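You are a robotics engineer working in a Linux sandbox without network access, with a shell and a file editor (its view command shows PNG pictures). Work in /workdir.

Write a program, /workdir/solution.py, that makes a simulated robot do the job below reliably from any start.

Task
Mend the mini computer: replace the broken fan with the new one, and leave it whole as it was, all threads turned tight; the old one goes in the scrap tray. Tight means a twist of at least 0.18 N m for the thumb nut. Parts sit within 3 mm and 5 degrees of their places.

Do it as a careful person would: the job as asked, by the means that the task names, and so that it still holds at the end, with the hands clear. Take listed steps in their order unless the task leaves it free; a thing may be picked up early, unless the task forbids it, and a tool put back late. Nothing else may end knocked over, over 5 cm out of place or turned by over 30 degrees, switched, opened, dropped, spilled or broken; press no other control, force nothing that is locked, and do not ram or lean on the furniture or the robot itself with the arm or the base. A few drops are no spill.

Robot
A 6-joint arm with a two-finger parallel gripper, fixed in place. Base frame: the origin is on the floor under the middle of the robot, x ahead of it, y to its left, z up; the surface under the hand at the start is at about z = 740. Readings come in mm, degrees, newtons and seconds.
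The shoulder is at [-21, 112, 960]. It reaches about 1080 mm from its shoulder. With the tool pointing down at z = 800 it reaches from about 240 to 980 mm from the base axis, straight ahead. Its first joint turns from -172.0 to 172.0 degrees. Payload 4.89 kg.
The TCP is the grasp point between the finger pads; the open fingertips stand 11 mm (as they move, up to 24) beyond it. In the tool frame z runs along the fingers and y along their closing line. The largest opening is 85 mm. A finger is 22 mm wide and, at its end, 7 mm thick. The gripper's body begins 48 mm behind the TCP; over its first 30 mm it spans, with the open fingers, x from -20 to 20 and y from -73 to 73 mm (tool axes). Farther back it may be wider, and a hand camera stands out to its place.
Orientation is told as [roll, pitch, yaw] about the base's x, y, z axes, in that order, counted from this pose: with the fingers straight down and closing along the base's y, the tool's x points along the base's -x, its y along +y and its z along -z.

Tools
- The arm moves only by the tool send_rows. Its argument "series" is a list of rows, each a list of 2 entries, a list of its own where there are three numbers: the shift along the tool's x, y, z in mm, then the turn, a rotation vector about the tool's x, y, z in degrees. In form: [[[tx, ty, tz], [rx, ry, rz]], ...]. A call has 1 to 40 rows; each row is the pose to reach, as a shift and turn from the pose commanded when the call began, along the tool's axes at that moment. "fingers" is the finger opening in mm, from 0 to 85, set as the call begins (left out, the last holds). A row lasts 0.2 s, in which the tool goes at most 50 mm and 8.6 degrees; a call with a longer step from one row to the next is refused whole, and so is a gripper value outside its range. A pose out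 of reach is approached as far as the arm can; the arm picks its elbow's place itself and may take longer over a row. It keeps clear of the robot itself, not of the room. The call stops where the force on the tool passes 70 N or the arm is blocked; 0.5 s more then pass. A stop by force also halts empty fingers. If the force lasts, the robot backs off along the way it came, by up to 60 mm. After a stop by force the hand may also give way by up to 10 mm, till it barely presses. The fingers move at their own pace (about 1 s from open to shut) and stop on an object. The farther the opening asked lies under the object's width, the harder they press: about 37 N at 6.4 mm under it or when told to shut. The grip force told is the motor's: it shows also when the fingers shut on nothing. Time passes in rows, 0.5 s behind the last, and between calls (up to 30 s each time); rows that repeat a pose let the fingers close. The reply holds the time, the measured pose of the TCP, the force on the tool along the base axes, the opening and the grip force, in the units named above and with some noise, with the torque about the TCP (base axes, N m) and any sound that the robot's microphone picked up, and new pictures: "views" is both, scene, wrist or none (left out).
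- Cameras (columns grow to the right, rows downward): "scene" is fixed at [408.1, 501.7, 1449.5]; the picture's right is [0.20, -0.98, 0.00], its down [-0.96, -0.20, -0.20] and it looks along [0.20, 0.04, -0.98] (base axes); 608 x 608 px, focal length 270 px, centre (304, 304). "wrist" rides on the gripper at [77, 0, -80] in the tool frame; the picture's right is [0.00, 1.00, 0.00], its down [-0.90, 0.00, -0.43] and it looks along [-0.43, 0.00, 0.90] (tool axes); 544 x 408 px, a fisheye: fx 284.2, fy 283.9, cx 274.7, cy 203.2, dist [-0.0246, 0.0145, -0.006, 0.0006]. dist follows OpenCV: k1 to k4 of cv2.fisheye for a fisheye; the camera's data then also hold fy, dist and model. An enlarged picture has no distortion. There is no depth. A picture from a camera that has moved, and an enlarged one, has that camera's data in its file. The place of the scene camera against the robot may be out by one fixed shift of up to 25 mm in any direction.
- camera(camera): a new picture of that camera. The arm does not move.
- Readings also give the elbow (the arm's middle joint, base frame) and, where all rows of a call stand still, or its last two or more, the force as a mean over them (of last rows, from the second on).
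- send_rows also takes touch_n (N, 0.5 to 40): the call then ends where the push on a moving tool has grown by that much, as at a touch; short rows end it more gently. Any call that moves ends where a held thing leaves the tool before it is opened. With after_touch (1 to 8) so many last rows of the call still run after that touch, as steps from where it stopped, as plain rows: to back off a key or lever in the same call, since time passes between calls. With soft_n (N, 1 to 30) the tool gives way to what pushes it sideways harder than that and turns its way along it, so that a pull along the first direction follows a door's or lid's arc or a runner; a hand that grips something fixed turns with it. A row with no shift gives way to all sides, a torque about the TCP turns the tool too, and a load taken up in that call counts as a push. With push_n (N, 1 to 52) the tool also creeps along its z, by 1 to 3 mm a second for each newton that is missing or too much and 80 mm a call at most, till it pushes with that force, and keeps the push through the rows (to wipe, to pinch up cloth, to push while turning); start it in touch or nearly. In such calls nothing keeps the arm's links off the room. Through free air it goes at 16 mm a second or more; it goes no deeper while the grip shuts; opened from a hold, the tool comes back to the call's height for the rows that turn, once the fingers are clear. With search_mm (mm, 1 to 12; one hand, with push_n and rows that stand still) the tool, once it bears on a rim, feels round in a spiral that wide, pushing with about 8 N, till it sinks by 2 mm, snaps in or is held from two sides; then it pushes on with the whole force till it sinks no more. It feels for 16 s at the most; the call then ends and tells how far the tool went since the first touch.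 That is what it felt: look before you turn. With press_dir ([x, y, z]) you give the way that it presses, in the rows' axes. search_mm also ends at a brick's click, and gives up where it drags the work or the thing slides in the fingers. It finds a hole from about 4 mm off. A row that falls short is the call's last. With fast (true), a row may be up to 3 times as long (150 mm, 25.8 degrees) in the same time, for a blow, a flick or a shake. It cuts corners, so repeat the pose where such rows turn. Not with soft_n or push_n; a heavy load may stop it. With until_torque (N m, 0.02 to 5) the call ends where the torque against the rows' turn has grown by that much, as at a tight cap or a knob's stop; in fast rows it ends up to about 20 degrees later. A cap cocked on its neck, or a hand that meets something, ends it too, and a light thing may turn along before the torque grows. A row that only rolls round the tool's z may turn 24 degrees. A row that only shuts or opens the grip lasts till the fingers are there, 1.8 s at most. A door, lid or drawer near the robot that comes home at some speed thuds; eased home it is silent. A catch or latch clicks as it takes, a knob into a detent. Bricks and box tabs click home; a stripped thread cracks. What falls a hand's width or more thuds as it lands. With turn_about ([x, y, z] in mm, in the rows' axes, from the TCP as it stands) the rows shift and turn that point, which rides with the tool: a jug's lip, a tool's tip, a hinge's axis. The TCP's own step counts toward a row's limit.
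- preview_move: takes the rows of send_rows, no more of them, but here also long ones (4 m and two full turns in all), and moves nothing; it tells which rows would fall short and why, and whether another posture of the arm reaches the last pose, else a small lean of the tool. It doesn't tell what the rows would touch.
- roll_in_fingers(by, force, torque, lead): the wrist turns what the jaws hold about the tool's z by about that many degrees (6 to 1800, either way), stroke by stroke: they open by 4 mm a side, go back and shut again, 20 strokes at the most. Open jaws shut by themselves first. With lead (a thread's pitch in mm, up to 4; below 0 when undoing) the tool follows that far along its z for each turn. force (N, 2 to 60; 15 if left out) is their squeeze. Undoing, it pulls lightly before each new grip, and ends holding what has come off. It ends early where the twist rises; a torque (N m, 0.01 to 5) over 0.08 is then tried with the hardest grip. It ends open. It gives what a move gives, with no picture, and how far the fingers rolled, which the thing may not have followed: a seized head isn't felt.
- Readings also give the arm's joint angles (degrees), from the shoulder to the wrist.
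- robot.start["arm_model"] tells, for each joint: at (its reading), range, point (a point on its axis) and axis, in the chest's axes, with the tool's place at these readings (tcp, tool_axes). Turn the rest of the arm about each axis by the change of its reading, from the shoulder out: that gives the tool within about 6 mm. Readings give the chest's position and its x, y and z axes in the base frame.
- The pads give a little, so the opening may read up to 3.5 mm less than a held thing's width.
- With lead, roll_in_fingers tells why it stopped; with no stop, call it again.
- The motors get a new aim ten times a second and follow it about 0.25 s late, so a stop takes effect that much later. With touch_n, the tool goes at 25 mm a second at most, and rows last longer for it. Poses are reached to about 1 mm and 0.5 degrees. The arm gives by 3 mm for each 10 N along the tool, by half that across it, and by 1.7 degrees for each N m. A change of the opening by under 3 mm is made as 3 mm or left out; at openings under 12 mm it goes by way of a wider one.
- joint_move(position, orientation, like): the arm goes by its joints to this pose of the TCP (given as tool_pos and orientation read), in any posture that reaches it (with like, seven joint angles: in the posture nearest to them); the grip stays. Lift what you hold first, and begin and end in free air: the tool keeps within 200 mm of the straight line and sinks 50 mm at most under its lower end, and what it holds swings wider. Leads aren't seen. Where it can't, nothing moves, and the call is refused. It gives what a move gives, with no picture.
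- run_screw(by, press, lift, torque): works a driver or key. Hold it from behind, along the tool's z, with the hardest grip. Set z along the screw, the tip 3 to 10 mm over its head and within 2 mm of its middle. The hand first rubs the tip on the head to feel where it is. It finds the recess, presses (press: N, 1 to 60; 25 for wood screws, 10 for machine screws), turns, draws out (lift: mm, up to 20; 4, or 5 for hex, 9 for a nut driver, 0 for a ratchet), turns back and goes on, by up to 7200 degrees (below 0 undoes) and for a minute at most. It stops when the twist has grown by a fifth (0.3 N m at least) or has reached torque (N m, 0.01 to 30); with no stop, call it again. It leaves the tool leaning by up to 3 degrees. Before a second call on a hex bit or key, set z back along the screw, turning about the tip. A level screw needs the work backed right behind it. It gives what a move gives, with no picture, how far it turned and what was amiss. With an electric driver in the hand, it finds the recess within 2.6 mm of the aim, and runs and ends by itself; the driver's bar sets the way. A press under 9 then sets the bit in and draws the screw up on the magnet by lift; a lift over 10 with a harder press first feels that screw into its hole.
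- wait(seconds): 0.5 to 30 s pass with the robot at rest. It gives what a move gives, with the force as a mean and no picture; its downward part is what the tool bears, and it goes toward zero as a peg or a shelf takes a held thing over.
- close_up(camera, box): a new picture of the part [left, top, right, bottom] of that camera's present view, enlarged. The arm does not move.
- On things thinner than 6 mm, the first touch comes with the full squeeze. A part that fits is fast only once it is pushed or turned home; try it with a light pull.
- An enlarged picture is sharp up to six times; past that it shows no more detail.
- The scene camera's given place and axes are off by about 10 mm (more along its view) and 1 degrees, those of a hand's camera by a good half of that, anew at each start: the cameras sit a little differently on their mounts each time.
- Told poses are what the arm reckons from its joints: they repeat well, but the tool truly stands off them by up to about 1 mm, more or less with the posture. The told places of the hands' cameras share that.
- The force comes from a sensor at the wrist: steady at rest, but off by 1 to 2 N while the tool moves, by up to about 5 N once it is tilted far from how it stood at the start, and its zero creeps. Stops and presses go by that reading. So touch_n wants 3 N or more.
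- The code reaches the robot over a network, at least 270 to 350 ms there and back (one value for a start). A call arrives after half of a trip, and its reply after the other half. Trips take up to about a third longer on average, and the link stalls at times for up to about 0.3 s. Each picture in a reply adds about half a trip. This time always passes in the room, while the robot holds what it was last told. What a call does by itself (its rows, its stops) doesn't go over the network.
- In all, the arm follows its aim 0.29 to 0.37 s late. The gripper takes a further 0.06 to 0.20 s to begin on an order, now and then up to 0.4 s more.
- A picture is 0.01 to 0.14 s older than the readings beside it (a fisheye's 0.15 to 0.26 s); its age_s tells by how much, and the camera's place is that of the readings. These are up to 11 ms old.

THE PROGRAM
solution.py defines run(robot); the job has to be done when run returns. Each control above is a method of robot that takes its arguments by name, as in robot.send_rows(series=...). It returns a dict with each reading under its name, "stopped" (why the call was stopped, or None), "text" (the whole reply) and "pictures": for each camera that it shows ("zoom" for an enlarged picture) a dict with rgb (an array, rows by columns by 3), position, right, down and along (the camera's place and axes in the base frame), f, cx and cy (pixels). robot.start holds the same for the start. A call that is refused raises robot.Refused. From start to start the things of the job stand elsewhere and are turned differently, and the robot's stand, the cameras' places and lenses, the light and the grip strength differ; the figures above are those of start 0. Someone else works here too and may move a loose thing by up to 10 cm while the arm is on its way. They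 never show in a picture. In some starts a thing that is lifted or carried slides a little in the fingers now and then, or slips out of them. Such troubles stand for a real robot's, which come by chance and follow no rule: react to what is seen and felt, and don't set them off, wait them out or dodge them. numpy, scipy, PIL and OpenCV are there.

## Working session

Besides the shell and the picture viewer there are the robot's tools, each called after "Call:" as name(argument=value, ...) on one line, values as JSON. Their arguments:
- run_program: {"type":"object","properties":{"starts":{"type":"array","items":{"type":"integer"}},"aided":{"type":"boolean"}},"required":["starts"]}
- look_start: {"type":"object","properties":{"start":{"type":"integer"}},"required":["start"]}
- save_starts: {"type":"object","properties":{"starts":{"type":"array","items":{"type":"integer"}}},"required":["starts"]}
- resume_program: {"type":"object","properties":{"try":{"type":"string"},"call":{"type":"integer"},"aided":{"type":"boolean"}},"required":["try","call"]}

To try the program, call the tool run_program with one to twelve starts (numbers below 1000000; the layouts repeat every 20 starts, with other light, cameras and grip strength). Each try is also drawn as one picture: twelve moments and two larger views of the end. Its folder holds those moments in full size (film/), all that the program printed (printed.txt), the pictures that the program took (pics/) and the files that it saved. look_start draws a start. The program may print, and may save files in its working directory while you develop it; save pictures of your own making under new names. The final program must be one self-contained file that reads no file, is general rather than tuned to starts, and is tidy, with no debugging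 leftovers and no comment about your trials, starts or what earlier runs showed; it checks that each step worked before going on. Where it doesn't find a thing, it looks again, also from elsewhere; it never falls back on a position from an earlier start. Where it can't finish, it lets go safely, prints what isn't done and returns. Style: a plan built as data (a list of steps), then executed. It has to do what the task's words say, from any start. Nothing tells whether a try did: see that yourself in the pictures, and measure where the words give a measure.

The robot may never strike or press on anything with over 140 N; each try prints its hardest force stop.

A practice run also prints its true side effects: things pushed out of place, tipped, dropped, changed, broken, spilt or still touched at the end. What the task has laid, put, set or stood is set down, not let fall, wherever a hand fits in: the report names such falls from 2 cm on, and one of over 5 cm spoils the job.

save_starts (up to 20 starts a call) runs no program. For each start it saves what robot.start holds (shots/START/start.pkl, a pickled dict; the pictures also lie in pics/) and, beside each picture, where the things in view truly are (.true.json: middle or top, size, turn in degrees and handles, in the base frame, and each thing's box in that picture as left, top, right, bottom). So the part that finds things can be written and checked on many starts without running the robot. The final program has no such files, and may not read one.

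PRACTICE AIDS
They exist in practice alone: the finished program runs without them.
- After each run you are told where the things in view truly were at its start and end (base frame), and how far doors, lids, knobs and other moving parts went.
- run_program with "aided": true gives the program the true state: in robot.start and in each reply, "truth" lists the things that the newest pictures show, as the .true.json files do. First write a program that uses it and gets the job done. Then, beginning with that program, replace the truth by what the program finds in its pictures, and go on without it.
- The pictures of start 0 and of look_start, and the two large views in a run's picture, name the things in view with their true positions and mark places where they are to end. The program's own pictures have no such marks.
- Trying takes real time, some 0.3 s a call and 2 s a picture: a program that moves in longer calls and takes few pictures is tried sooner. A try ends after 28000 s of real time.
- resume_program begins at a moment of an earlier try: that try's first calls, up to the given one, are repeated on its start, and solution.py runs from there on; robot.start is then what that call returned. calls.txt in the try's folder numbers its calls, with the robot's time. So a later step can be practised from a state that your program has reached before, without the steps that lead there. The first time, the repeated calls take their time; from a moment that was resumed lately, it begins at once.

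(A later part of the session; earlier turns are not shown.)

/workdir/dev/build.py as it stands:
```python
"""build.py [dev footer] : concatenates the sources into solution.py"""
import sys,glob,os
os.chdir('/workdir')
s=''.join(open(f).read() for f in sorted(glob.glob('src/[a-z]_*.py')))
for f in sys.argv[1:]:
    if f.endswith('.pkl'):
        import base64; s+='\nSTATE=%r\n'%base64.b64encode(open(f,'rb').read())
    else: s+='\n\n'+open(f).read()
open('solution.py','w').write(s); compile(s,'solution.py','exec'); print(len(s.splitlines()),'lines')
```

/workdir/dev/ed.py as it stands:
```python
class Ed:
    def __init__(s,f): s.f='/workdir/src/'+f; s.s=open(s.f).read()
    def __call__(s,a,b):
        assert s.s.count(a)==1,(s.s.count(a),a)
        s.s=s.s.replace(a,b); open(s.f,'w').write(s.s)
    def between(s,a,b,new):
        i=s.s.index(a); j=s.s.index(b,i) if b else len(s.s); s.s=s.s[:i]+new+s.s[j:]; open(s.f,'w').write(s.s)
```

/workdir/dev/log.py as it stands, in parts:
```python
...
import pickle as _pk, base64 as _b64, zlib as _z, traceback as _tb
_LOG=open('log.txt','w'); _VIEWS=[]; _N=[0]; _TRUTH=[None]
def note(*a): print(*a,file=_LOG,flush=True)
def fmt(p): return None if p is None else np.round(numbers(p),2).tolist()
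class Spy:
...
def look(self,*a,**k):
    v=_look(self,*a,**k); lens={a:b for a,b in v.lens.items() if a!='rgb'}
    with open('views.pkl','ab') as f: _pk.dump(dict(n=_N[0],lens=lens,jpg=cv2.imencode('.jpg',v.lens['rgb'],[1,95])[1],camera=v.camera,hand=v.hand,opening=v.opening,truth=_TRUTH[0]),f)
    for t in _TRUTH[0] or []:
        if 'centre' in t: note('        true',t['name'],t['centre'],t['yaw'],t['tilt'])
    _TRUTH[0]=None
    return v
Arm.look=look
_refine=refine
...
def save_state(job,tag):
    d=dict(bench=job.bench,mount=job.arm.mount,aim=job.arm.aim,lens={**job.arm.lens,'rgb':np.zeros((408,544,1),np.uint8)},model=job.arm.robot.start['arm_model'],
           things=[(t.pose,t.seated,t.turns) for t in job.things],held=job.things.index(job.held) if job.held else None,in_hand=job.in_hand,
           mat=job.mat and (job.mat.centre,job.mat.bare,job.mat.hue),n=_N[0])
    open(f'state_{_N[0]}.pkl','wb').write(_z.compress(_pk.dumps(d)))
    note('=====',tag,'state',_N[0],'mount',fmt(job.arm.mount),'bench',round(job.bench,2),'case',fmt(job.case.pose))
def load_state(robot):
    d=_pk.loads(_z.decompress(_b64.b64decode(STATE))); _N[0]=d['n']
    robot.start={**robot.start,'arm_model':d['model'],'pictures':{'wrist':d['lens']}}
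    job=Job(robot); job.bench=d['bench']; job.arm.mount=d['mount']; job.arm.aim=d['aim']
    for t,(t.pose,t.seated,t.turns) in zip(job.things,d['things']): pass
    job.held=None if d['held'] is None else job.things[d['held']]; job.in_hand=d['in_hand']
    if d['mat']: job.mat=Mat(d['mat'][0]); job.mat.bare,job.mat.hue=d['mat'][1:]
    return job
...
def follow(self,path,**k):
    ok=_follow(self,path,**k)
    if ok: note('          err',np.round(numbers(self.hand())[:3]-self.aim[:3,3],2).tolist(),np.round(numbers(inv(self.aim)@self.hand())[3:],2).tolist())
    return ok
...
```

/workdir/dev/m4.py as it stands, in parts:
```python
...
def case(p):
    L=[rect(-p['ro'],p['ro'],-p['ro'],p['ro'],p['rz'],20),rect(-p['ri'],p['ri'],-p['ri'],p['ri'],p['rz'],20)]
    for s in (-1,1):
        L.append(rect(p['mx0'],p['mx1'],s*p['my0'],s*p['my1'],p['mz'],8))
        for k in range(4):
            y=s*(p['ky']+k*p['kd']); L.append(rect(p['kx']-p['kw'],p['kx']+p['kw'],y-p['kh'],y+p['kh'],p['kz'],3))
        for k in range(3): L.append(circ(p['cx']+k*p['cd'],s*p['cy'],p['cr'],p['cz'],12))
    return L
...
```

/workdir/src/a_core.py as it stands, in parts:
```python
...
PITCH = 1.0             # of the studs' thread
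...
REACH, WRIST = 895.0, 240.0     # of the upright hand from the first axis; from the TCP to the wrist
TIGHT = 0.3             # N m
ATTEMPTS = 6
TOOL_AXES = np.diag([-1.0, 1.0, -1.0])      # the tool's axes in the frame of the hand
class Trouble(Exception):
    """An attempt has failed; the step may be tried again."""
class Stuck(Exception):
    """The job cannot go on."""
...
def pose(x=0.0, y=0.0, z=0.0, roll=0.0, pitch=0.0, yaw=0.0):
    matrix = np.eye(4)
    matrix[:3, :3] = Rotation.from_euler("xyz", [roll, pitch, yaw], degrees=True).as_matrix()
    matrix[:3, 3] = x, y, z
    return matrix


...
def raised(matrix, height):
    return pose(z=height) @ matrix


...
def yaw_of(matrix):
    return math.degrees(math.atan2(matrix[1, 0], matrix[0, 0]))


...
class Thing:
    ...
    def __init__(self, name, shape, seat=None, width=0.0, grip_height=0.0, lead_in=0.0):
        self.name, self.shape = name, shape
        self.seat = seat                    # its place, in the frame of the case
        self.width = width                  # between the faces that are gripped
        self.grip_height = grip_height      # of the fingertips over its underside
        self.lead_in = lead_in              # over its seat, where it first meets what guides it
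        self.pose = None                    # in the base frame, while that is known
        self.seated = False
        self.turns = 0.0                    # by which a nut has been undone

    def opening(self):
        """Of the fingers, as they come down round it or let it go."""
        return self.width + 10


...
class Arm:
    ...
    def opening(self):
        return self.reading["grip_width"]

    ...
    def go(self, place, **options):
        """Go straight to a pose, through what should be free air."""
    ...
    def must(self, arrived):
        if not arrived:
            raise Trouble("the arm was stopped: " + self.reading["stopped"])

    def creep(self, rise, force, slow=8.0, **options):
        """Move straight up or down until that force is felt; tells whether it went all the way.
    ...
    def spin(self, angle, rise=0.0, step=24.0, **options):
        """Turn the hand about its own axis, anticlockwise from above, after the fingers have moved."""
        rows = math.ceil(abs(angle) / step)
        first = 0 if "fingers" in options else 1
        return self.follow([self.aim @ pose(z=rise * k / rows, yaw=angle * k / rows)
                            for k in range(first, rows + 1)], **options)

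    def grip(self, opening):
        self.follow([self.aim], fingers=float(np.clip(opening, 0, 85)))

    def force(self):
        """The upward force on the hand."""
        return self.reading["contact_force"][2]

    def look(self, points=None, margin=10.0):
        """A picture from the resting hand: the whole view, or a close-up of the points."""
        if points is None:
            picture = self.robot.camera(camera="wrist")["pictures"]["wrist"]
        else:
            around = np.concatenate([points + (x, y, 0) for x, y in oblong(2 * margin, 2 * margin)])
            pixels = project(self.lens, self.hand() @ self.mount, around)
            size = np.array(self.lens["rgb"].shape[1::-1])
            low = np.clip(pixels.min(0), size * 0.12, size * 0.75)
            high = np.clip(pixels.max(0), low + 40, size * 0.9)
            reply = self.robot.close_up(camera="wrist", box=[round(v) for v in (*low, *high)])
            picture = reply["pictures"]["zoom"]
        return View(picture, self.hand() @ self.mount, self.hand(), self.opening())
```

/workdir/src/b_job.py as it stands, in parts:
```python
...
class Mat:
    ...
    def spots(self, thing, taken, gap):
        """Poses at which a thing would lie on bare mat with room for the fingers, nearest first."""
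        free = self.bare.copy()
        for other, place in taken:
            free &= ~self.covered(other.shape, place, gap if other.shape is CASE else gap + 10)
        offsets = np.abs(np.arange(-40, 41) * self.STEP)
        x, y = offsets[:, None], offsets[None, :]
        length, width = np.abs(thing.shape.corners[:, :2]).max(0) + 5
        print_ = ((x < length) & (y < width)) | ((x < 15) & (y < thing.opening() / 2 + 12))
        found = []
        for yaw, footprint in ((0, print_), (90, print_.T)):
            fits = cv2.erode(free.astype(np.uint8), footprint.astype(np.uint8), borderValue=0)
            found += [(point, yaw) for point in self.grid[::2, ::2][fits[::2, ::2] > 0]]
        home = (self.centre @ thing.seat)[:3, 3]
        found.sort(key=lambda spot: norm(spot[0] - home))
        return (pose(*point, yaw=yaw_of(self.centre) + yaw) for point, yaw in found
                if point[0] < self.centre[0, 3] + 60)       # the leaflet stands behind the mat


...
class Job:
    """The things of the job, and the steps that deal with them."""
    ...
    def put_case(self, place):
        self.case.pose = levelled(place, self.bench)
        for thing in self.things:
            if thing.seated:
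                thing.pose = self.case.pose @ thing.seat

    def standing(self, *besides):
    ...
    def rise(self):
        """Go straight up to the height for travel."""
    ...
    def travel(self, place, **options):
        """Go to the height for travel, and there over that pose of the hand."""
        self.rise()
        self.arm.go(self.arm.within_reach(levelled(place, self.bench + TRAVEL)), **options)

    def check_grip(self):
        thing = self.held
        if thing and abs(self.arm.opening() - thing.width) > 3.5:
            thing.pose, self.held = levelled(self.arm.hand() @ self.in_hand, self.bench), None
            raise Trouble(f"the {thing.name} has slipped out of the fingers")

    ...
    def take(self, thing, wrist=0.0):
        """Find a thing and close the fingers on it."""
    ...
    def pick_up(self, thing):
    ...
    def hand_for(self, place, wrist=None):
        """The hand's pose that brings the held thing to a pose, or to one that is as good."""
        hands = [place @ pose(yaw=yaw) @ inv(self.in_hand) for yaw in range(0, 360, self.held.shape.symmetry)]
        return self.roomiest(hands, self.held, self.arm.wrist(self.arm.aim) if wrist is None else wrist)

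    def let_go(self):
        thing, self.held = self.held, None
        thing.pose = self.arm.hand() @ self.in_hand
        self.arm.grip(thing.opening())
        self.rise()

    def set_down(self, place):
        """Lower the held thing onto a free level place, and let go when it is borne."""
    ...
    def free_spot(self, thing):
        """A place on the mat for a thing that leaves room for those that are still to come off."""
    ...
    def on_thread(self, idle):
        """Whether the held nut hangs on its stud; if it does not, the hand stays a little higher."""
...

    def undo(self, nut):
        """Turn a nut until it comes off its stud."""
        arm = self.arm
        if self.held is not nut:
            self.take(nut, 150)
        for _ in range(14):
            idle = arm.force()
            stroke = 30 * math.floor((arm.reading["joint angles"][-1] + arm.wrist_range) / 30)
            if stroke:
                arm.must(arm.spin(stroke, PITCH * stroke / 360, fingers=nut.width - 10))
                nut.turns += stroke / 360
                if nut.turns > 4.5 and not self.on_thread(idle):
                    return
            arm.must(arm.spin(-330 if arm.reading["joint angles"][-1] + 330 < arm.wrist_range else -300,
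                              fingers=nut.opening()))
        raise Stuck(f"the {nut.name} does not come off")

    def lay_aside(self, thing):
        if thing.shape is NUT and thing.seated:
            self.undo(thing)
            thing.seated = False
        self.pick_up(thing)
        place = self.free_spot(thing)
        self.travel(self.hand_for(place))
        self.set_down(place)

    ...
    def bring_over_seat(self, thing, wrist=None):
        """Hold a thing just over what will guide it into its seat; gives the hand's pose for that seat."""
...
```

```bash
cd /workdir && cat > /tmp/e1.py <<'EOF'
import sys; sys.path.insert(0,'/workdir/dev')
from ed import Ed
e=Ed('b_job.py')
e("2 if thing.seated else 6) for","2 if thing.seated else 4) for")
EOF
python3 /tmp/e1.py
cat > dev/r3.py <<'EOF'
def run(robot):
    j=load_state(Spy(robot)); a=j.arm; _N[0]=283
    def st(tag):
        r=a.reading; h=[l for l in r['text'].split('\n') if 'heard' in l]
        print(tag,_N[0],r['clock'],r['tool_pos'],r['orientation'],r['contact_force'],r['torque'],r['grip_width'],r['joint angles'][-1],*h,(r['stopped'] or '')[:60])
    nut=j.nuts[0]
    hand=j.bring_over_seat(nut,-150); save_state(j,'over'); print('over',_N[0],fmt(hand),fmt(j.in_hand)); st('over')
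    idle=a.force()
    a.creep(-7,3); st('touch')
    a.follow([a.aim]*3,push_n=4); st('push'); print(a.reading['text'])
    a.aim=raised(a.aim,a.hand()[2,3]-a.aim[2,3])
    for k in range(5):
        a.spin(-60,-60/360); st('turn')
    print('on thread',j.on_thread(idle)); st('')
    save_state(j,'started')
    for k in range(9):
        a.spin(300,fingers=35); st('back')
        if not a.spin(-300,-300/360,fingers=15,until_torque=0.12): st('stop'); print(a.reading['text']); break
        st('stroke'); save_state(j,'stroke')
EOF
python3 dev/build.py dev/log.py dev/r3.py runs/015_start0/state_283.pkl
```

```text
1087 lines
```

Call:
resume_program(try="015_start0", call=283, aided=true)

```text
start 0: the program ran to its end; ended at 733 s after 35 calls; force stops 0; side effects: mc nut1 is still touched; picture: runs/016_start0/film.png
truly, at the start (base frame, mm): new fan middle [576.0, 429.0, 747.0], turned 66.0 degrees; drive caddy middle [638.0, 250.0, 783.0], turned -90.0 degrees; red brace middle [638.0, 250.0, 792.0], turned -90.0 degrees; blue air duct middle [661.0, 250.0, 767.0], turned -90.0 degrees; thumb nut middle [638.0, 318.0, 803.0], turned -90.0 degrees; thumb nut middle [638.0, 182.0, 803.0], turned -90.0 degrees; scrap tray top [708.0, 480.0, 744.0], turned -90.0 degrees; open computer case middle [638.0, 250.0, 772.0], turned -90.0 degrees; scrap tray middle [708.0, 480.0, 755.0], turned -90.0 degrees
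truly, at the end (base frame, mm): drive caddy middle [638.0, 250.0, 783.0], turned -90.0 degrees; red brace middle [637.0, 250.0, 792.0], turned -90.0 degrees; blue air duct middle [660.0, 250.0, 767.0], turned -90.0 degrees; thumb nut middle [635.0, 367.0, 747.0], turned 75.0 degrees; thumb nut middle [637.0, 182.0, 803.0], turned -137.0 degrees; broken fan middle [708.0, 481.0, 751.0], turned -90.0 degrees; scrap tray top [708.0, 480.0, 744.0], turned -90.0 degrees; open computer case middle [638.0, 250.0, 772.0], turned -90.0 degrees; mini computer leaflet middle [897.0, 192.0, 873.0], turned -91.0 degrees; scrap tray middle [708.0, 480.0, 755.0], turned -90.0 degrees; new display panel middle [628.0, -205.0, 765.0], turned 0.0 degrees
, 0.06] 24.0 -17.3 
turn 297 662.0 [638.1, 182.1, 829.4] [-0.3, -0.3, -38.1] [3.4, -1.8, 4.4] [-0.05, 0.18, 0.06] 24.0 43.0 
turn 298 663.7 [637.8, 182.0, 829.2] [0.1, -0.4, -97.7] [-0.5, -2.3, 5.4] [-0.08, 0.09, 0.06] 24.0 102.6 
turn 299 665.5 [637.6, 182.2, 829.0] [0.4, 0.0, -158.1] [-0.3, -2.4, 5.6] [-0.03, 0.1, 0.04] 24.0 162.9 
on thread True
 304 672.6 [637.5, 182.1, 828.8] [0.4, 0.0, -158.1] [-0.3, -2.7, 5.3] [0.0, 0.1, 0.03] 24.0 163.0 
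back 305 677.1 [637.3, 182.5, 827.0] [0.0, 0.5, 141.9] [0.1, 0.3, 0.4] [-0.05, 0.04, 0.01] 35.2 -137.0 
stroke 306 681.4 [637.3, 182.0, 826.2] [0.3, 0.0, -158.3] [0.6, -2.4, 0.2] [-0.09, 0.01, 0.04] 25.6 163.1 
back 307 685.7 [637.3, 182.4, 826.4] [0.2, 0.1, 142.1] [0.2, 0.1, 0.1] [-0.03, 0.04, 0.03] 35.5 -137.3 
stroke 308 690.0 [637.3, 182.0, 825.7] [0.2, 0.0, -158.4] [0.9, -2.8, 1.0] [-0.07, 0.12, 0.06] 25.6 163.2 
back 309 694.7 [636.9, 182.8, 825.6] [0.1, 0.4, 142.0] [0.3, 0.6, 0.2] [-0.1, 0.05, 0.04] 35.5 -137.0 
stroke 310 699.0 [636.8, 181.8, 824.5] [0.1, -0.2, -158.2] [-2.5, -3.4, 1.5] [0.02, 0.22, 0.04] 24.0 163.0 
back 311 703.6 [637.4, 183.0, 824.7] [-0.1, 0.4, 142.0] [0.2, 0.4, 0.1] [-0.05, 0.05, 0.03] 35.2 -137.1 
stroke 312 708.4 [637.4, 182.2, 823.8] [0.3, 0.1, -158.4] [0.8, -3.5, 0.7] [-0.04, 0.01, 0.01] 25.6 163.2 
back 313 712.5 [637.3, 182.5, 823.8] [-0.1, 0.4, 141.8] [0.4, 0.3, 0.4] [-0.04, 0.1, 0.04] 35.5 -136.9 
stroke 314 717.0 [637.2, 181.9, 823.0] [0.2, -0.1, -158.1] [1.0, -2.9, 0.4] [-0.1, 0.08, 0.04] 25.6 162.9 
back 315 721.1 [637.0, 182.3, 822.8] [0.0, 0.1, 142.0] [0.3, 0.4, 0.5] [-0.09, 0.06, 0.04] 35.5 -137.3 
stroke 316 725.6 [637.1, 182.1, 822.5] [0.2, -0.1, -158.3] [1.6, -2.8, 0.9] [-0.06, 0.23, 0.06] 24.0 163.1 
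back 317 729.9 [637.0, 182.6, 822.5] [0.0, 0.1, 141.8] [0.1, 0.1, 0.4] [-0.04, 0.01, 0.04] 35.2 -137.0 
stop 318 732.5 [637.6, 182.6, 821.9] [-0.1, 0.1, 61.9] [0.8, 0.0, 0.4] [-0.05, 0.09, 0.18] 24.4 -57.1 stopped in row 7: the torque grew by the amount asked; the c
clock: 732.5
tool_pos: [637.6, 182.6, 821.9]
orientation: [-0.1, 0.1, 61.9]
contact_force: [0.8, 0.0, 0.4]
torque: [-0.05, 0.09, 0.18]
grip_width: 24.4
gripper_force: 32.1
joint angles: [4.8, 28.8, 0.0, 104.3, 133.2, 90.1, -57.1]
elbow: [264.0, 24.2, 1332.2]
joints allow a turn about the tool's z of: [230.0, -110.0]
chest position: [-0.1, 0.1, 960.1]
chest axes: [[1.0, 0.0, 0.0], [0.0, 1.0, 0.0], [0.0, 0.0, 1.0]]
stopped in row 7: the torque grew by the amount asked; the commanded pose is now the measured one
```

```bash
cd /workdir && cat runs/016_start0/printed.txt | cut -c1-220 | head -30; grep -v "true" runs/016_start0/log.txt | cut -c1-220 | head -50; cat runs/016_start0/calls.txt | tail -5
```

```text
over 292 [637.39, 182.92, 822.8, -0.01, -0.0, 141.81] [-0.61, 0.13, -26.86, 0.0, -0.0, -111.93]
over 292 653.5 [637.9, 182.7, 833.1] [0.0, 0.3, 141.8] [0.5, 0.4, 0.2] [-0.07, 0.07, 0.06] 24.0 -136.9 
touch 293 655.3 [637.7, 182.2, 829.8] [0.0, 0.3, 141.8] [0.2, 0.3, 0.9] [-0.11, 0.08, 0.04] 24.0 -137.0 stopped in row 5: the force on the tool changed by as much a
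push 294 656.9 [637.7, 182.2, 829.8] [0.0, 0.3, 141.8] [0.1, 0.6, 3.5] [-0.1, 0.1, 0.04] 24.0 -137.0 
clock: 656.9
tool_pos: [637.7, 182.2, 829.8]
orientation: [0.0, 0.3, 141.8]
contact_force: [0.1, 0.6, 3.5]
mean force: [0.04, 0.58, 2.73]
torque: [-0.1, 0.1, 0.04]
grip_width: 24.0
gripper_force: 30.1
joint angles: [4.8, 28.1, 0.0, 104.2, 132.4, 90.2, -137.0]
elbow: [258.9, 23.8, 1334.9]
joints allow a turn about the tool's z of: [310.0, -30.0]
chest position: [-0.2, 0.1, 960.1]
chest axes: [[1.0, 0.0, 0.0001], [0.0, 1.0, 0.0], [-0.0001, 0.0, 1.0]]
turn 295 658.6 [638.0, 182.3, 829.6] [-0.2, 0.3, 82.2] [1.8, 1.3, 5.4] [-0.09, 0.09, 0.04] 24.0 -77.4 
turn 296 660.2 [638.2, 182.2, 829.4] [-0.4, -0.1, 22.2] [3.4, -1.4, 4.6] [-0.08, 0.14, 0.06] 24.0 -17.3 
turn 297 662.0 [638.1, 182.1, 829.4] [-0.3, -0.3, -38.1] [3.4, -1.8, 4.4] [-0.05, 0.18, 0.06] 24.0 43.0 
turn 298 663.7 [637.8, 182.0, 829.2] [0.1, -0.4, -97.7] [-0.5, -2.3, 5.4] [-0.08, 0.09, 0.06] 24.0 102.6 
turn 299 665.5 [637.6, 182.2, 829.0] [0.4, 0.0, -158.1] [-0.3, -2.4, 5.6] [-0.03, 0.1, 0.04] 24.0 162.9 
on thread True
 304 672.6 [637.5, 182.1, 828.8] [0.4, 0.0, -158.1] [-0.3, -2.7, 5.3] [0.0, 0.1, 0.03] 24.0 163.0 
back 305 677.1 [637.3, 182.5, 827.0] [0.0, 0.5, 141.9] [0.1, 0.3, 0.4] [-0.05, 0.04, 0.01] 35.2 -137.0 
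stroke 306 681.4 [637.3, 182.0, 826.2] [0.3, 0.0, -158.3] [0.6, -2.4, 0.2] [-0.09, 0.01, 0.04] 25.6 163.1 
back 307 685.7 [637.3, 182.4, 826.4] [0.2, 0.1, 142.1] [0.2, 0.1, 0.1] [-0.03, 0.04, 0.03] 35.5 -137.3 
stroke 308 690.0 [637.3, 182.0, 825.7] [0.2, 0.0, -158.4] [0.9, -2.8, 1.0] [-0.07, 0.12, 0.06] 25.6 163.2 
back 309 694.7 [636.9, 182.8, 825.6] [0.1, 0.4, 142.0] [0.3, 0.6, 0.2] [-0.1, 0.05, 0.04] 35.5 -137.0 
stroke 310 699.0 [636.8, 181.8, 824.5] [0.1, -0.2, -158.2] [-2.5, -3.4, 1.5] [0.02, 0.22, 0.04] 24.0 163.0 
 284 t641.6 send_rows {'series': 5, 'end': [0.0, 0.0, 0.0, -0.0, -0.0, -108.0]} -> p[570.9, 23.9, 855.4] o[0.1, 0.1, 107.5] F[0.3, 0.4, 0.2] T[-0.05, 0.06, 0.02] w24.0 g30.2 j-119.9 
          err [0.5, 0.11, -0.13] [-0.08, 0.01, -0.23]
 285 t644.5 send_rows {'series': 9, 'end': [-129.8, -112.5, -0.6, 0.2, -0.0, -42.3]} -> p[637.6, 182.6, 855.5] o[-0.3, 0.1, 150.2] F[0.2, 0.0, 0.0] T[0.02, 0.03, 0.03] w24.0 g30.1 j-145.5 
          err [-0.41, 0.97, -0.03] [-0.3, 0.1, 0.12]
 286 tNone close_up {'camera': 'wrist', 'box': [65, 49, 379, 355]} -> pNone oNone FNone TNone wNone gNone j0 
      refine CASE [637.93, 250.46, 739.55, 0.01, -0.0, -0.12] 0.92 hand: [33.64, -58.45, -116.2, -0.2, 0.23, -150.32]
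 287 tNone close_up {'camera': 'wrist', 'box': [220, 229, 317, 314]} -> pNone oNone FNone TNone wNone gNone j0 
      refine NUT [638.06, 182.44, 828.51, 0.54, -0.67, 38.06] 1.0 hand: [-0.43, 0.05, -26.99, 0.52, -0.35, -112.14]
      refine NUT [638.18, 182.27, 828.68, 0.02, -0.32, 38.17] 1.0 hand: [-0.62, 0.14, -26.82, 0.0, -0.0, -112.03]
 288 t648.1 send_rows {'series': 5, 'end': [-1.2, -0.8, 12.8, 0.0, -0.0, 8.2]} -> p[637.5, 183.5, 843.0] o[0.0, -0.2, 141.8] F[0.3, 0.3, 0.3] T[-0.05, 0.07, 0.06] w24.0 g29.8 j-137.0 
          err [0.11, 0.56, 0.24] [0.01, -0.2, -0.11]
 289 tNone close_up {'camera': 'wrist', 'box': [220, 228, 319, 316]} -> pNone oNone FNone TNone wNone gNone j0 
      refine NUT [637.77, 183.24, 816.02, 0.63, -0.3, 29.76] 1.0 hand: [-0.47, 0.04, -26.98, 0.44, -0.38, -112.04]
      refine NUT [637.82, 183.08, 816.14, 0.19, 0.07, 29.87] 1.0 hand: [-0.61, 0.13, -26.86, 0.0, -0.0, -111.93]
 290 t650.5 send_rows {'series': 4, 'end': [0.0, 0.0, 7.6, -0.0, -0.0, 0.1]} -> p[637.6, 183.4, 835.5] o[0.0, -0.2, 141.8] F[0.5, 0.4, 0.2] T[-0.05, 0.08, 0.03] w24.0 g30.6 j-137.0 
          err [0.21, 0.48, 0.3] [0.01, -0.2, -0.01]
 291 t652.0 send_rows {'series': 2, 'end': [0.1, 0.4, 1.4, 0.0, 0.1, -0.0]} -> p[637.5, 183.5, 833.6] o[0.0, -0.2, 141.8] F[0.4, 0.1, 0.4] T[-0.02, 0.05, 0.05] w24.0 g30.5 j-137.0 
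          err [0.26, 0.91, -0.18] [0.02, -0.34, -0.01]
 292 t653.5 send_rows {'series': 2, 'end': [0.2, 0.4, 0.9, 0.0, 0.1, -0.0]} -> p[637.9, 182.7, 833.1] o[0.0, 0.3, 141.8] F[0.5, 0.4, 0.2] T[-0.07, 0.07, 0.06] w24.0 g30.5 j-136.9 
          err [0.73, 0.51, 0.24] [0.02, 0.03, -0.01]
===== over state 292 mount [-76.15, 3.99, 73.87, 155.11, 0.38, 88.96] bench 739.53 case [637.93, 250.46, 739.55, 0.01, -0.0, -0.12]
 293 t655.3 send_rows {'series': 6, 'touch_n': 3, 'end': [-0.0, 0.0, 7.0, 0.0, 0.0, -0.0]} -> p[637.7, 182.2, 829.8] o[0.0, 0.3, 141.8] F[0.2, 0.3, 0.9] T[-0.11, 0.08, 0.04] w24.0 g29.9 j-137.0 stopped in row 5: the forc
 294 t656.9 send_rows {'series': 3, 'push_n': 4, 'end': [0.0, 0.0, 0.0, 0.0, 0.0, -0.0]} -> p[637.7, 182.2, 829.8] o[0.0, 0.3, 141.8] F[0.04, 0.58, 2.73] T[-0.1, 0.1, 0.04] w24.0 g30.1 j-137.0 
          err [0.53, 0.01, 0.0] [0.02, 0.03, -0.01]
 295 t658.6 send_rows {'series': 3, 'end': [-0.0, 0.0, 0.2, 0.0, 0.0, 60.0]} -> p[638.0, 182.3, 829.6] o[-0.2, 0.3, 82.2] F[1.8, 1.3, 5.4] T[-0.09, 0.09, 0.04] w24.0 g29.9 j-77.4 
          err [0.83, 0.11, -0.03] [0.05, 0.18, 0.39]
 296 t660.2 send_rows {'series': 3, 'end': [0.0, 0.0, 0.2, 0.0, 0.0, 60.0]} -> p[638.2, 182.2, 829.4] o[-0.4, -0.1, 22.2] F[3.4, -1.4, 4.6] T[-0.08, 0.14, 0.06] w24.0 g30.0 j-17.3 
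          err [1.03, 0.01, -0.07] [-0.17, 0.05, 0.39]
 297 t662.0 send_rows {'series': 3, 'end': [-0.0, 0.0, 0.2, 0.0, -0.0, 60.0]} -> p[638.1, 182.1, 829.4] o[-0.3, -0.3, -38.1] F[3.4, -1.8, 4.4] T[-0.05, 0.18, 0.06] w24.0 g30.2 j43.0 
          err [0.93, -0.09, 0.1] [-0.32, -0.03, 0.09]
 298 t663.7 send_rows {'series': 3, 'end': [-0.0, 0.0, 0.2, -0.0, -0.0, 60.0]} -> p[637.8, 182.0, 829.2] o[0.1, -0.4, -97.7] F[-0.5, -2.3, 5.4] T[-0.08, 0.09, 0.06] w24.0 g30.5 j102.6 
          err [0.63, -0.19, 0.07] [-0.15, -0.28, 0.49]
 299 t665.5 send_rows {'series': 3, 'end': [0.0, 0.0, 0.2, -0.0, -0.0, 60.0]} -> p[637.6, 182.2, 829.0] o[0.4, 0.0, -158.1] F[-0.3, -2.4, 5.6] T[-0.03, 0.1, 0.04] w24.0 g30.4 j162.9 
          err [0.43, 0.01, 0.03] [0.17, -0.16, 0.09]
 300 t667.0 send_rows {'series': 2, 'end': [0.0, 0.0, -0.9, -0.0, 0.0, -0.0]} -> p[637.6, 182.2, 829.0] o[0.4, 0.0, -158.1] F[0.3, -2.5, 3.3] T[-0.02, 0.07, 0.03] w24.0 g30.0 j163.0 
          err [0.43, 0.01, -0.92] [0.17, -0.16, 0.09]
 301 t668.5 send_rows {'series': 2, 'end': [0.0, 0.0, -0.9, -0.0, 0.0, -0.0]} -> p[637.6, 182.2, 829.0] o[0.4, 0.0, -158.1] F[1.0, -2.4, 0.9] T[-0.02, 0.08, 0.04] w24.0 g30.2 j163.0 
          err [0.43, 0.01, -1.87] [0.17, -0.16, 0.09]
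 302 t669.9 send_rows {'series': 2, 'end': [0.0, 0.0, -0.9, -0.0, 0.0, -0.0]} -> p[637.6, 182.2, 829.0] o[0.4, 0.0, -158.1] F[1.7, -2.4, -1.3] T[-0.01, 0.08, 0.03] w24.0 g30.0 j163.0 
          err [0.43, 0.01, -2.82] [0.17, -0.16, 0.09]
 303 t671.4 send_rows {'series': 2, 'end': [0.0, 0.0, -0.9, -0.0, 0.0, -0.0]} -> p[637.6, 182.2, 829.0] o[0.4, -0.1, -158.1] F[2.2, -2.1, -3.8] T[-0.03, 0.05, 0.03] w24.0 g30.3 j163.0 
          err [0.43, 0.01, -3.77] [0.17, -0.26, 0.09]
 304 t672.6 send_rows {'series': 1, 'end': [-0.0, -0.0, 3.8, -0.0, 0.0, -0.0]} -> p[637.5, 182.1, 828.8] o[0.4, 0.0, -158.1] F[-0.3, -2.7, 5.3] T[0.0, 0.1, 0.03] w24.0 g29.6 j163.0 
          err [0.33, -0.09, -0.17] [0.17, -0.16, 0.09]
===== started state 304 mount [-76.15, 3.99, 73.87, 155.11, 0.38, 88.96] bench 739.53 case [637.93, 250.46, 739.55, 0.01, -0.0, -0.12]
 305 t677.1 send_rows {'series': 14, 'fingers': 35, 'end': [0.0, 0.0, 0.0, -0.0, -0.0, 60.0]} -> p[637.3, 182.5, 827.0] o[0.0, 0.5, 141.9] F[0.1, 0.3, 0.4] T[-0.05, 0.04, 0.01] w35.2 g0.2 j-137.0 
          err [0.13, 0.31, -1.97] [0.02, 0.23, 0.09]
 306 t681.4 send_rows {'series': 14, 'fingers': 15, 'until_torque': 0.12, 'end': [0.0, 0.0, 0.8, -0.0, 0.0, -60.0]} -> p[637.3, 182.0, 826.2] o[0.3, 0.0, -158.3] F[0.6, -2.4, 0.2] T[-0.09, 0.01, 0.04] w25.6 g34.5 j163.1 
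          err [0.13, -0.18, -1.93] [0.07, -0.16, -0.11]
===== stroke state 306 mount [-76.15, 3.99, 73.87, 155.11, 0.38, 88.96] bench 739.53 case [637.93, 250.46, 739.55, 0.01, -0.0, -0.12]
314 717.0 s send_rows
315 721.1 s send_rows
316 725.6 s send_rows
317 729.9 s send_rows
318 732.5 s send_rows
```

```bash
cd /workdir && cat > dev/r4.py <<'EOF'
def run(robot):
    j=load_state(Spy(robot)); a=j.arm; _N[0]=318
    a.aim=a.hand()
    def st(tag):
        r=a.reading; h=[l for l in r['text'].split('\n') if 'heard' in l]
        print(tag,_N[0],r['tool_pos'],r['orientation'],r['contact_force'],r['torque'],r['grip_width'],round(yaw_of(a.aim),1),*h,(r['stopped'] or '')[:60])
    def see():
        rep=a.robot.camera(camera='wrist')
        print([(t['name'][:9],t['centre'],t['yaw']) for t in rep['truth'] if 'centre' in t and ('case' in t['name'] or 'nut' in t['name'])])
    a.follow([a.aim]*2); st('still'); see()
    a.follow([raised(a.aim,-3)]*2); st('push')
    for k in range(16):
        a.follow([a.aim@pose(yaw=-4)]*2); st('turn')
        if k%4==3: see()
    a.grip(35); st('open'); see()
EOF
python3 dev/build.py dev/log.py dev/r4.py runs/016_start0/state_316.pkl
```

```text
1083 lines
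```

Call:
resume_program(try="016_start0", call=318, aided=true)

```text
start 0: the program ran to its end; ended at 765 s after 25 calls; force stops 0; side effects: mc brace is still touched; picture: runs/017_start0/film.png
truly, at the start (base frame, mm): new fan middle [576.0, 429.0, 747.0], turned 66.0 degrees; drive caddy middle [638.0, 250.0, 783.0], turned -90.0 degrees; red brace middle [638.0, 250.0, 792.0], turned -90.0 degrees; blue air duct middle [661.0, 250.0, 767.0], turned -90.0 degrees; thumb nut middle [638.0, 318.0, 803.0], turned -90.0 degrees; thumb nut middle [638.0, 182.0, 803.0], turned -90.0 degrees; scrap tray top [708.0, 480.0, 744.0], turned -90.0 degrees; open computer case middle [638.0, 250.0, 772.0], turned -90.0 degrees; scrap tray middle [708.0, 480.0, 755.0], turned -90.0 degrees
truly, at the end (base frame, mm): drive caddy middle [638.0, 250.0, 783.0], turned -90.0 degrees; red brace middle [637.0, 250.0, 792.0], turned -90.0 degrees; blue air duct middle [660.0, 250.0, 767.0], turned -90.0 degrees; thumb nut middle [635.0, 367.0, 747.0], turned 75.0 degrees; thumb nut middle [637.0, 182.0, 803.0], turned -156.0 degrees; broken fan middle [708.0, 481.0, 751.0], turned -90.0 degrees; scrap tray top [708.0, 480.0, 744.0], turned -90.0 degrees; open computer case middle [638.0, 250.0, 772.0], turned -90.0 degrees; mini computer leaflet middle [897.0, 192.0, 873.0], turned -91.0 degrees; scrap tray middle [708.0, 480.0, 755.0], turned -90.0 degrees; new display panel middle [628.0, -205.0, 765.0], turned 0.0 degrees
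umb nut', [637.0, 182.0, 803.0], -137.0), ('open comp', [638.0, 250.0, 772.0], -90.0)]
push 321 [637.9, 182.4, 822.1] [-0.1, 0.1, 64.7] [-1.3, 0.1, 6.6] [-0.17, 0.02, 0.09] 24.0 61.9 
turn 322 [638.0, 182.4, 822.1] [-0.1, 0.1, 61.5] [-2.4, -0.2, 8.0] [-0.01, 0.03, 0.32] 24.0 57.9 
turn 323 [638.0, 182.4, 822.0] [-0.2, 0.1, 57.3] [-1.7, 0.0, 7.7] [0.03, 0.11, 0.36] 24.4 53.9 
turn 324 [638.1, 182.4, 822.0] [-0.1, 0.1, 53.7] [-1.6, -0.1, 7.5] [-0.09, 0.09, 0.44] 24.4 49.9 
turn 325 [638.2, 182.4, 822.0] [-0.1, 0.1, 49.6] [-1.3, -0.7, 7.3] [-0.06, 0.14, 0.4] 24.4 45.9 
[('thumb nut', [635.0, 367.0, 747.0], 75.0), ('thumb nut', [637.0, 182.0, 803.0], -150.0), ('open comp', [638.0, 250.0, 772.0], -90.0)]
turn 327 [638.3, 182.6, 821.6] [-0.2, 0.0, 45.3] [-1.3, 0.5, 7.0] [-0.09, 0.03, 0.33] 24.8 41.9 
turn 328 [638.2, 182.6, 821.3] [-0.3, -0.1, 41.3] [-1.2, -0.3, 4.7] [-0.06, 0.14, 0.37] 25.2 37.9 
turn 329 [638.3, 182.6, 820.8] [-0.3, -0.1, 37.4] [-1.2, 0.0, 4.1] [-0.14, 0.08, 0.31] 25.6 33.9 
turn 330 [638.1, 182.5, 820.4] [-0.2, -0.2, 33.1] [0.9, -0.5, 3.1] [0.09, 0.11, 0.25] 25.6 29.9 
[('thumb nut', [635.0, 367.0, 747.0], 75.0), ('thumb nut', [637.0, 182.0, 803.0], -152.0), ('open comp', [638.0, 250.0, 772.0], -90.0)]
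turn 332 [638.1, 182.5, 820.1] [-0.2, -0.1, 29.3] [0.2, -0.3, 2.9] [-0.02, 0.07, 0.24] 25.9 25.9 
turn 333 [637.9, 182.3, 820.0] [-0.1, -0.1, 25.2] [0.2, -0.4, 3.8] [0.03, 0.12, 0.2] 25.9 21.9 
turn 334 [637.6, 182.1, 819.9] [0.0, 0.0, 20.9] [0.7, -2.8, 3.7] [-0.06, 0.06, 0.2] 25.6 17.9 
turn 335 [637.5, 182.1, 819.9] [-0.1, 0.0, 16.7] [0.7, -2.3, 4.1] [-0.02, 0.06, 0.1] 25.2 13.9 
[('thumb nut', [635.0, 367.0, 747.0], 75.0), ('thumb nut', [637.0, 182.0, 803.0], -152.0), ('open comp', [638.0, 250.0, 772.0], -90.0)]
turn 337 [637.3, 182.0, 819.9] [0.0, 0.0, 12.9] [-0.8, -0.6, 4.0] [0.0, 0.05, 0.04] 25.2 9.9 
turn 338 [637.8, 182.2, 819.9] [0.0, 0.1, 8.5] [0.2, -0.4, 3.5] [-0.25, 0.04, -0.17] 24.4 5.9 
turn 339 [637.6, 182.1, 819.9] [0.0, 0.0, 5.0] [0.1, 0.2, 3.8] [-0.06, 0.1, 0.29] 24.0 1.9 
turn 340 [637.6, 182.1, 819.9] [0.1, 0.0, 1.0] [-0.4, -0.2, 3.7] [0.07, 0.03, 0.24] 24.0 -2.1 
[('thumb nut', [635.0, 367.0, 747.0], 75.0), ('thumb nut', [637.0, 182.0, 803.0], -156.0), ('open comp', [638.0, 250.0, 772.0], -90.0)]
open 342 [637.1, 182.1, 819.3] [-0.4, 0.0, 0.9] [0.5, 0.2, 1.3] [-0.11, 0.15, 0.04] 34.8 -2.1 
[('thumb nut', [635.0, 367.0, 747.0], 75.0), ('thumb nut', [637.0, 182.0, 803.0], -156.0), ('open comp', [638.0, 250.0, 772.0], -90.0)]
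```

```bash
cd /workdir && cat runs/017_start0/printed.txt | cut -c1-200 | head -4; cat > /tmp/e1.py <<'EOF'
import sys; sys.path.insert(0,'/workdir/dev')
from ed import Ed
c=Ed('a_core.py')
c('''TIGHT = 0.3             # N m
''','''SNUG, TIGHT = 0.1, 0.27     # N m, at which a nut has met the brace, and to which it is tightened
''')
c('''        self.turns = 0.0                    # by which a nut has been undone
''','''        self.turns = 0.0                    # by which a nut stands undone
''')
c('''    def grip(self, opening):
''','''    def stroke(self, way):
        """How far the wrist can spin that way (1 is anticlockwise), in whole eighths of a turn."""
        return way * 45 * math.floor((self.wrist_range + way * self.reading["joint angles"][-1]) / 45)

    def grip(self, opening):
''')
c('''    def look(self, points''','''    def twist(self):
        """The anticlockwise torque on the hand."""
        return self.reading["torque"][2]

    def look(self, points''')
e=Ed('b_job.py')
e('''                thing.pose = self.case.pose @ thing.seat
''','''                thing.pose = raised(self.case.pose @ thing.seat, PITCH * thing.turns)
''')
e('print_ = ((x','along = ((x')
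e('((0, print_), (90, print_.T))','((0, along), (90, along.T))')
e.between('    def undo(','    def lay_aside','''    def undo(self, nut):
        """Turn a nut until it comes off its stud."""
        arm = self.arm
        if self.held is not nut:
            self.take(nut, 157)
        for _ in range(14):
            idle, stroke = arm.force(), arm.stroke(1)
            if stroke:
                arm.must(arm.spin(stroke, PITCH * stroke / 360, fingers=nut.width - 10))
                nut.turns += stroke / 360
                if nut.turns > 4.5 and not self.on_thread(idle):
                    return
            arm.must(arm.spin(arm.stroke(-1), fingers=nut.opening()))
        raise Stuck(f"the {nut.name} does not come off")

''')
e.s+='''
    def start_thread(self, nut):
        """Set a nut on its stud, and turn it under a light push until it hangs there."""
        arm = self.arm
        self.pick_up(nut)
        self.bring_over_seat(nut, -157)
        idle = arm.force()
        met = not arm.creep(-7, 3)
        self.check_grip()
        if not met:
            raise Trouble(f"the {nut.name} has not met its stud")
        stroke = arm.stroke(-1)
        arm.follow([raised(arm.aim, -1.5)])
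        free = arm.spin(stroke, PITCH * stroke / 360, until_torque=2 * SNUG)
        arm.follow([raised(arm.aim, 1.5)])
        if not self.on_thread(idle):
            raise Trouble(f"the {nut.name} has not caught its thread")
        nut.seated, nut.turns = True, nut.lead_in / PITCH - 2
        if not free:
            self.undo(nut)
            nut.seated = False
            raise Trouble(f"the {nut.name} was cocked on its thread")

    def screw_on(self, nut):
        """Run a nut down its stud until it is snug."""
        arm = self.arm
        if not nut.seated:
            self.start_thread(nut)
        elif self.held is not nut:
            self.take(nut, -157)
        arm.grip(nut.opening())
        arm.go(pose(*(self.case.pose @ nut.seat)[:2, 3], arm.aim[2, 3], yaw=yaw_of(arm.aim)))
        for _ in range(12):
            if arm.stroke(1):
                arm.must(arm.spin(arm.stroke(1), fingers=nut.opening()))
            before, stroke = arm.reading["joint angles"][-1], arm.stroke(-1)
            free = arm.spin(stroke, PITCH * max(stroke / 360, -nut.turns), fingers=nut.width - 10, until_torque=SNUG)
            nut.turns = max(0, nut.turns - (arm.reading["joint angles"][-1] - before) / 360)
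            if not free and nut.turns < 1:
                nut.turns = 0
                self.let_go()
                return self.put_case(self.case.pose)
        raise Stuck(f"the {nut.name} does not run down its thread")

    def tighten(self, nut):
        """Turn a snug nut on in small steps; the pads may slide round it until they lie on its flats."""
        arm = self.arm
        self.take(nut, -60)
        idle, most = self.idle_twist, 0
        arm.follow([raised(arm.aim, -1.2)])
        for _ in range(50):
            arm.must(arm.follow([arm.aim @ pose(yaw=-2.5)] * 2))
            most = max(most, arm.twist() - idle)
            if most > TIGHT:
                break
        self.let_go()
        if most < TIGHT - 0.04:
            raise Trouble(f"the {nut.name} has taken only {most:.2f} N m")
        print(f"The {nut.name} is tightened to {most:.2f} N m.")

    def inspect(self):
        """See that the computer is whole and that the broken fan lies in the tray."""
        self.travel(self.case.pose, fingers=85)
'''
open(e.f,'w').write(e.s)
EOF
python3 /tmp/e1.py; grep -o "T\[[^]]*\] w[0-9.]* g0.[0-9]" runs/012_start0/log.txt runs/015_start0/log.txt runs/016_start0/log.txt | sed 's/.*, \(.*\)\].*/\1/' | tr '\n' ' '
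```

```text
still 319 [637.9, 182.4, 822.2] [-0.1, 0.2, 64.6] [1.1, 0.2, 0.6] [0.13, 0.19, 0.0] 24.0 61.9 
[('thumb nut', [635.0, 367.0, 747.0], 75.0), ('thumb nut', [637.0, 182.0, 803.0], -137.0), ('open comp', [638.0, 250.0, 772.0], -90.0)]
push 321 [637.9, 182.4, 822.1] [-0.1, 0.1, 64.7] [-1.3, 0.1, 6.6] [-0.17, 0.02, 0.09] 24.0 61.9 
turn 322 [638.0, 182.4, 822.1] [-0.1, 0.1, 61.5] [-2.4, -0.2, 8.0] [-0.01, 0.03, 0.32] 24.0 57.9 
0.02 0.0 0.02 0.01 0.02 0.02 0.02 0.03 0.01 0.01 0.03 0.04 0.02 0.04 0.02 0.03 0.02 0.01 0.02 0.04 0.01 0.01 0.03 0.03 0.02 0.01 0.02 0.03 -0.01 0.02 0.02 0.01 0.02 0.03 0.01 0.0 0.01 0.03 0.04 0.04 0.02 0.03 0.0 0.03 0.03 0.05 0.03 0.01 0.0 -0.02 0.02 0.01 0.03 0.04 0.02 0.05 0.03 0.03 0.03 0.05 0.05 0.03 0.05 -0.01 0.01 0.04 0.05 0.03 0.03 0.03 0.01 0.04 0.05 0.0 0.04 0.05 0.04 0.05 0.06 0.02 0.02 0.01 0.02 0.04 0.04 0.02 0.01 0.03 0.04 0.03 0.04 0.04 0.04 
```

```bash
cd /workdir && cat > /tmp/e1.py <<'EOF'
import sys; sys.path.insert(0,'/workdir/dev')
from ed import Ed
e=Ed('b_job.py')
e('''        self.take(nut, -60)
        idle, most = self.idle_twist, 0
''','''        self.rise()
        idle, most = arm.twist(), 0
        self.take(nut, -60)
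''')
e.between('    def inspect(',None,'''    def withdraw(self):
        self.rise()
        self.arm.go(pose(*self.case.pose[:2, 3] - (200, 0), self.bench + 250), fingers=85)

    def give_up(self):
        """Put down what is held, and take the hand away."""
        if self.held and not self.held.seated:
            place = self.free_spot(self.held)
            self.travel(self.hand_for(place))
            self.set_down(place)
        if self.held:
            self.let_go()
        self.rise()
''')
open('/workdir/src/c_run.py','w').write('''

# ----------------------------------------------------------------------------------------- plan

def plan_for(job):
    """The steps in their order: what each is called, what does it, and to what."""
    return [
        ("find the computer", job.find_computer),
        ("calibrate the camera", job.calibrate),
        ("feel the height of the computer", job.feel_height),
        ("find the scrap tray and the new fan", job.survey),
        *[(f"take off the {part.name}", job.lay_aside, part) for part in (*job.nuts, *job.covers[::-1])],
        ("put the broken fan in the scrap tray", job.scrap, job.old_fan),
        *[(f"fit the {part.name}", job.install, part) for part in (job.new_fan, *job.covers)],
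        *[(f"screw on the {nut.name}", job.screw_on, nut) for nut in job.nuts],
        *[(f"tighten the {nut.name}", job.tighten, nut) for nut in job.nuts],
        ("take the hand away", job.withdraw),
    ]


def attempt(robot, name, step, *things):
    """Do a step, trying again after trouble; tells whether it is done."""
    for _ in range(ATTEMPTS):
        try:
            step(*things)
            return True
        except (Trouble, robot.Refused) as trouble:
            print(f"Trying to {name}: {trouble}.")
        except Stuck as trouble:
            print(f"Cannot {name}: {trouble}.")
            break
    return False


def run(robot):
    job = Job(robot)
    plan = plan_for(job)
    for number, step in enumerate(plan):
        if not attempt(robot, *step):
            attempt(robot, "let go", job.give_up)
            print("Not done:", "; ".join(name for name, *_ in plan[number:]) + ".")
            return
    print("The computer is mended.")
''')
EOF
python3 /tmp/e1.py
cat > dev/r5.py <<'EOF'
_attempt=attempt
def attempt(robot,name,step,*things):
    note('#####',name)
    def logged(*a):
        try: step(*a)
        except Exception as e:
            note('TROUBLE',repr(e)); print('  call',_N[0],end=' ')
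            if not isinstance(e,(Trouble,Stuck,robot.Refused)): note(_tb.format_exc())
            raise
    ok=_attempt(robot,name,logged,*things)
    if ok:
        _STEP[0]+=1; save_state(step.__self__,name)
    return ok
_run=run
def run(robot):
    if 'STATE' not in globals(): return _run(Spy(robot))
    robot=Spy(robot); job=load_state(robot)
    for step in plan_for(job)[_STEP[0]:globals().get('UNTIL')]:
        if not attempt(robot,*step): print('FAILED'); return
    print('done')
EOF
python3 - <<'EOF'
s=open('/workdir/dev/log.py').read()
s=s.replace("_TRUTH=[None]","_TRUTH=[None]; _STEP=[0]").replace("n=_N[0])\n    open","n=_N[0],step=_STEP[0])\n    open").replace("_N[0]=d['n']","_N[0]=d['n']; _STEP[0]=d.get('step',0)")
s=s.replace("""    for t in _TRUTH[0] or []:
        if 'centre' in t: note('        true',t['name'],t['centre'],t['yaw'],t['tilt'])
""","""    for t in _TRUTH[0] or []:
        if 'centre' in t:
            k=(t['name'],tuple(t['centre']),t['yaw'],t['tilt'])
            if k not in _SEEN: _SEEN.add(k); note('        true',*k)
""").replace("_VIEWS=[];","_SEEN=set();")
open('/workdir/dev/log.py','w').write(s)
EOF
cat > dev/r4.py <<'EOF'
def run(robot):
    j=load_state(Spy(robot)); a=j.arm; _N[0]=318
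    a.aim=a.hand()
    def st(tag):
        r=a.reading; h=[l for l in r['text'].split('\n') if 'heard' in l]
        print(tag,_N[0],r['tool_pos'],r['orientation'],r['contact_force'],r['torque'],r['grip_width'],r['gripper_force'],round(yaw_of(a.aim),1),*h,(r['stopped'] or '')[:60])
    def see():
        rep=a.robot.camera(camera='wrist')
        print([(t['name'][:9],t['centre'],t['yaw']) for t in rep['truth'] if 'centre' in t and ('case' in t['name'] or 'nut' in t['name'])])
    a.grip(35); st('open'); a.grip(0); st('shut')
    for k in range(12):
        a.follow([a.aim@pose(yaw=-2.5)]*2); st('turn')
        if k%4==3: see()
    a.grip(35); st('open'); see()
EOF
python3 dev/build.py dev/log.py dev/r4.py runs/016_start0/state_316.pkl
```

```text
1207 lines
```

Call:
resume_program(try="016_start0", call=318, aided=true)

```text
start 0: the program ran to its end; ended at 758 s after 19 calls; force stops 0; side effects: none; picture: runs/018_start0/film.png
truly, at the start (base frame, mm): new fan middle [576.0, 429.0, 747.0], turned 66.0 degrees; drive caddy middle [638.0, 250.0, 783.0], turned -90.0 degrees; red brace middle [638.0, 250.0, 792.0], turned -90.0 degrees; blue air duct middle [661.0, 250.0, 767.0], turned -90.0 degrees; thumb nut middle [638.0, 318.0, 803.0], turned -90.0 degrees; thumb nut middle [638.0, 182.0, 803.0], turned -90.0 degrees; scrap tray top [708.0, 480.0, 744.0], turned -90.0 degrees; open computer case middle [638.0, 250.0, 772.0], turned -90.0 degrees; scrap tray middle [708.0, 480.0, 755.0], turned -90.0 degrees
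truly, at the end (base frame, mm): drive caddy middle [638.0, 250.0, 783.0], turned -90.0 degrees; red brace middle [637.0, 250.0, 792.0], turned -91.0 degrees; blue air duct middle [660.0, 250.0, 767.0], turned -90.0 degrees; thumb nut middle [635.0, 367.0, 747.0], turned 75.0 degrees; thumb nut middle [637.0, 182.0, 803.0], turned -158.0 degrees; broken fan middle [708.0, 481.0, 751.0], turned -90.0 degrees; scrap tray top [708.0, 480.0, 744.0], turned -90.0 degrees; open computer case middle [638.0, 250.0, 772.0], turned -90.0 degrees; mini computer leaflet middle [897.0, 192.0, 873.0], turned -91.0 degrees; scrap tray middle [708.0, 480.0, 755.0], turned -90.0 degrees; new display panel middle [628.0, -205.0, 765.0], turned 0.0 degrees
open 319 [637.9, 182.4, 822.2] [-0.1, 0.1, 64.9] [0.3, -0.1, 0.6] [-0.02, 0.03, 0.02] 35.2 0.0 61.9 
shut 320 [637.9, 182.4, 822.2] [-0.1, 0.1, 64.9] [0.5, -0.7, 0.3] [-0.06, -0.06, 0.01] 24.0 36.7 61.9 
turn 321 [637.9, 182.4, 822.2] [0.0, 0.1, 63.0] [-0.7, 0.8, 1.5] [-0.09, 0.05, 0.35] 24.0 36.7 59.4 
turn 322 [637.9, 182.3, 822.2] [0.0, 0.1, 60.2] [-0.4, 0.6, 1.4] [0.03, 0.09, 0.35] 24.0 36.7 56.9 
turn 323 [638.0, 182.3, 822.2] [0.0, 0.1, 58.1] [1.3, -0.6, 0.4] [0.1, 0.15, 0.29] 24.0 37.2 54.4 
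turn 324 [638.0, 182.3, 822.2] [0.1, 0.1, 55.5] [0.3, 0.4, 0.5] [0.04, 0.0, 0.43] 24.4 36.7 51.9 
[('thumb nut', [635.0, 367.0, 747.0], 75.0), ('thumb nut', [637.0, 182.0, 803.0], -146.0), ('open comp', [638.0, 250.0, 772.0], -90.0)]
turn 326 [638.0, 182.3, 822.2] [0.1, 0.1, 53.1] [2.1, -0.5, 0.4] [-0.14, 0.16, 0.42] 24.4 36.5 49.4 
turn 327 [638.0, 182.3, 822.2] [0.0, 0.1, 50.5] [1.5, -1.0, 0.4] [0.08, 0.19, 0.38] 24.4 36.9 46.9 
turn 328 [638.0, 182.3, 822.1] [0.1, 0.1, 48.0] [1.3, -0.3, 0.8] [-0.13, 0.05, 0.51] 24.4 36.6 44.4 
turn 329 [638.0, 182.3, 822.1] [0.1, 0.1, 45.5] [0.6, -0.4, 0.4] [0.16, 0.09, 0.35] 24.4 37.8 41.9 
[('thumb nut', [635.0, 367.0, 747.0], 75.0), ('thumb nut', [637.0, 182.0, 803.0], -154.0), ('open comp', [638.0, 250.0, 772.0], -90.0)]
turn 331 [638.1, 182.3, 822.1] [0.0, 0.2, 43.2] [0.0, 0.8, 0.7] [-0.22, -0.07, 0.52] 24.4 36.7 39.4 
turn 332 [638.1, 182.3, 822.1] [0.1, 0.2, 40.6] [0.4, 1.2, 0.6] [-0.09, 0.01, 0.47] 24.8 37.3 36.9 
turn 333 [638.2, 182.3, 822.0] [0.0, 0.2, 38.0] [0.4, -0.7, 0.3] [0.02, 0.09, 0.48] 25.2 36.7 34.4 
turn 334 [638.2, 182.3, 822.0] [0.0, 0.2, 35.4] [0.9, -0.2, 0.8] [-0.15, 0.04, 0.43] 25.2 36.6 31.9 
[('thumb nut', [635.0, 367.0, 747.0], 75.0), ('thumb nut', [637.0, 182.0, 803.0], -158.0), ('open comp', [638.0, 250.0, 772.0], -90.0)]
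open 336 [638.2, 182.3, 821.9] [0.1, 0.2, 34.6] [0.1, 0.3, 0.3] [-0.05, 0.04, 0.02] 35.2 0.0 31.9 
[('thumb nut', [635.0, 367.0, 747.0], 75.0), ('thumb nut', [637.0, 182.0, 803.0], -158.0), ('open comp', [638.0, 250.0, 772.0], -90.0)]
```

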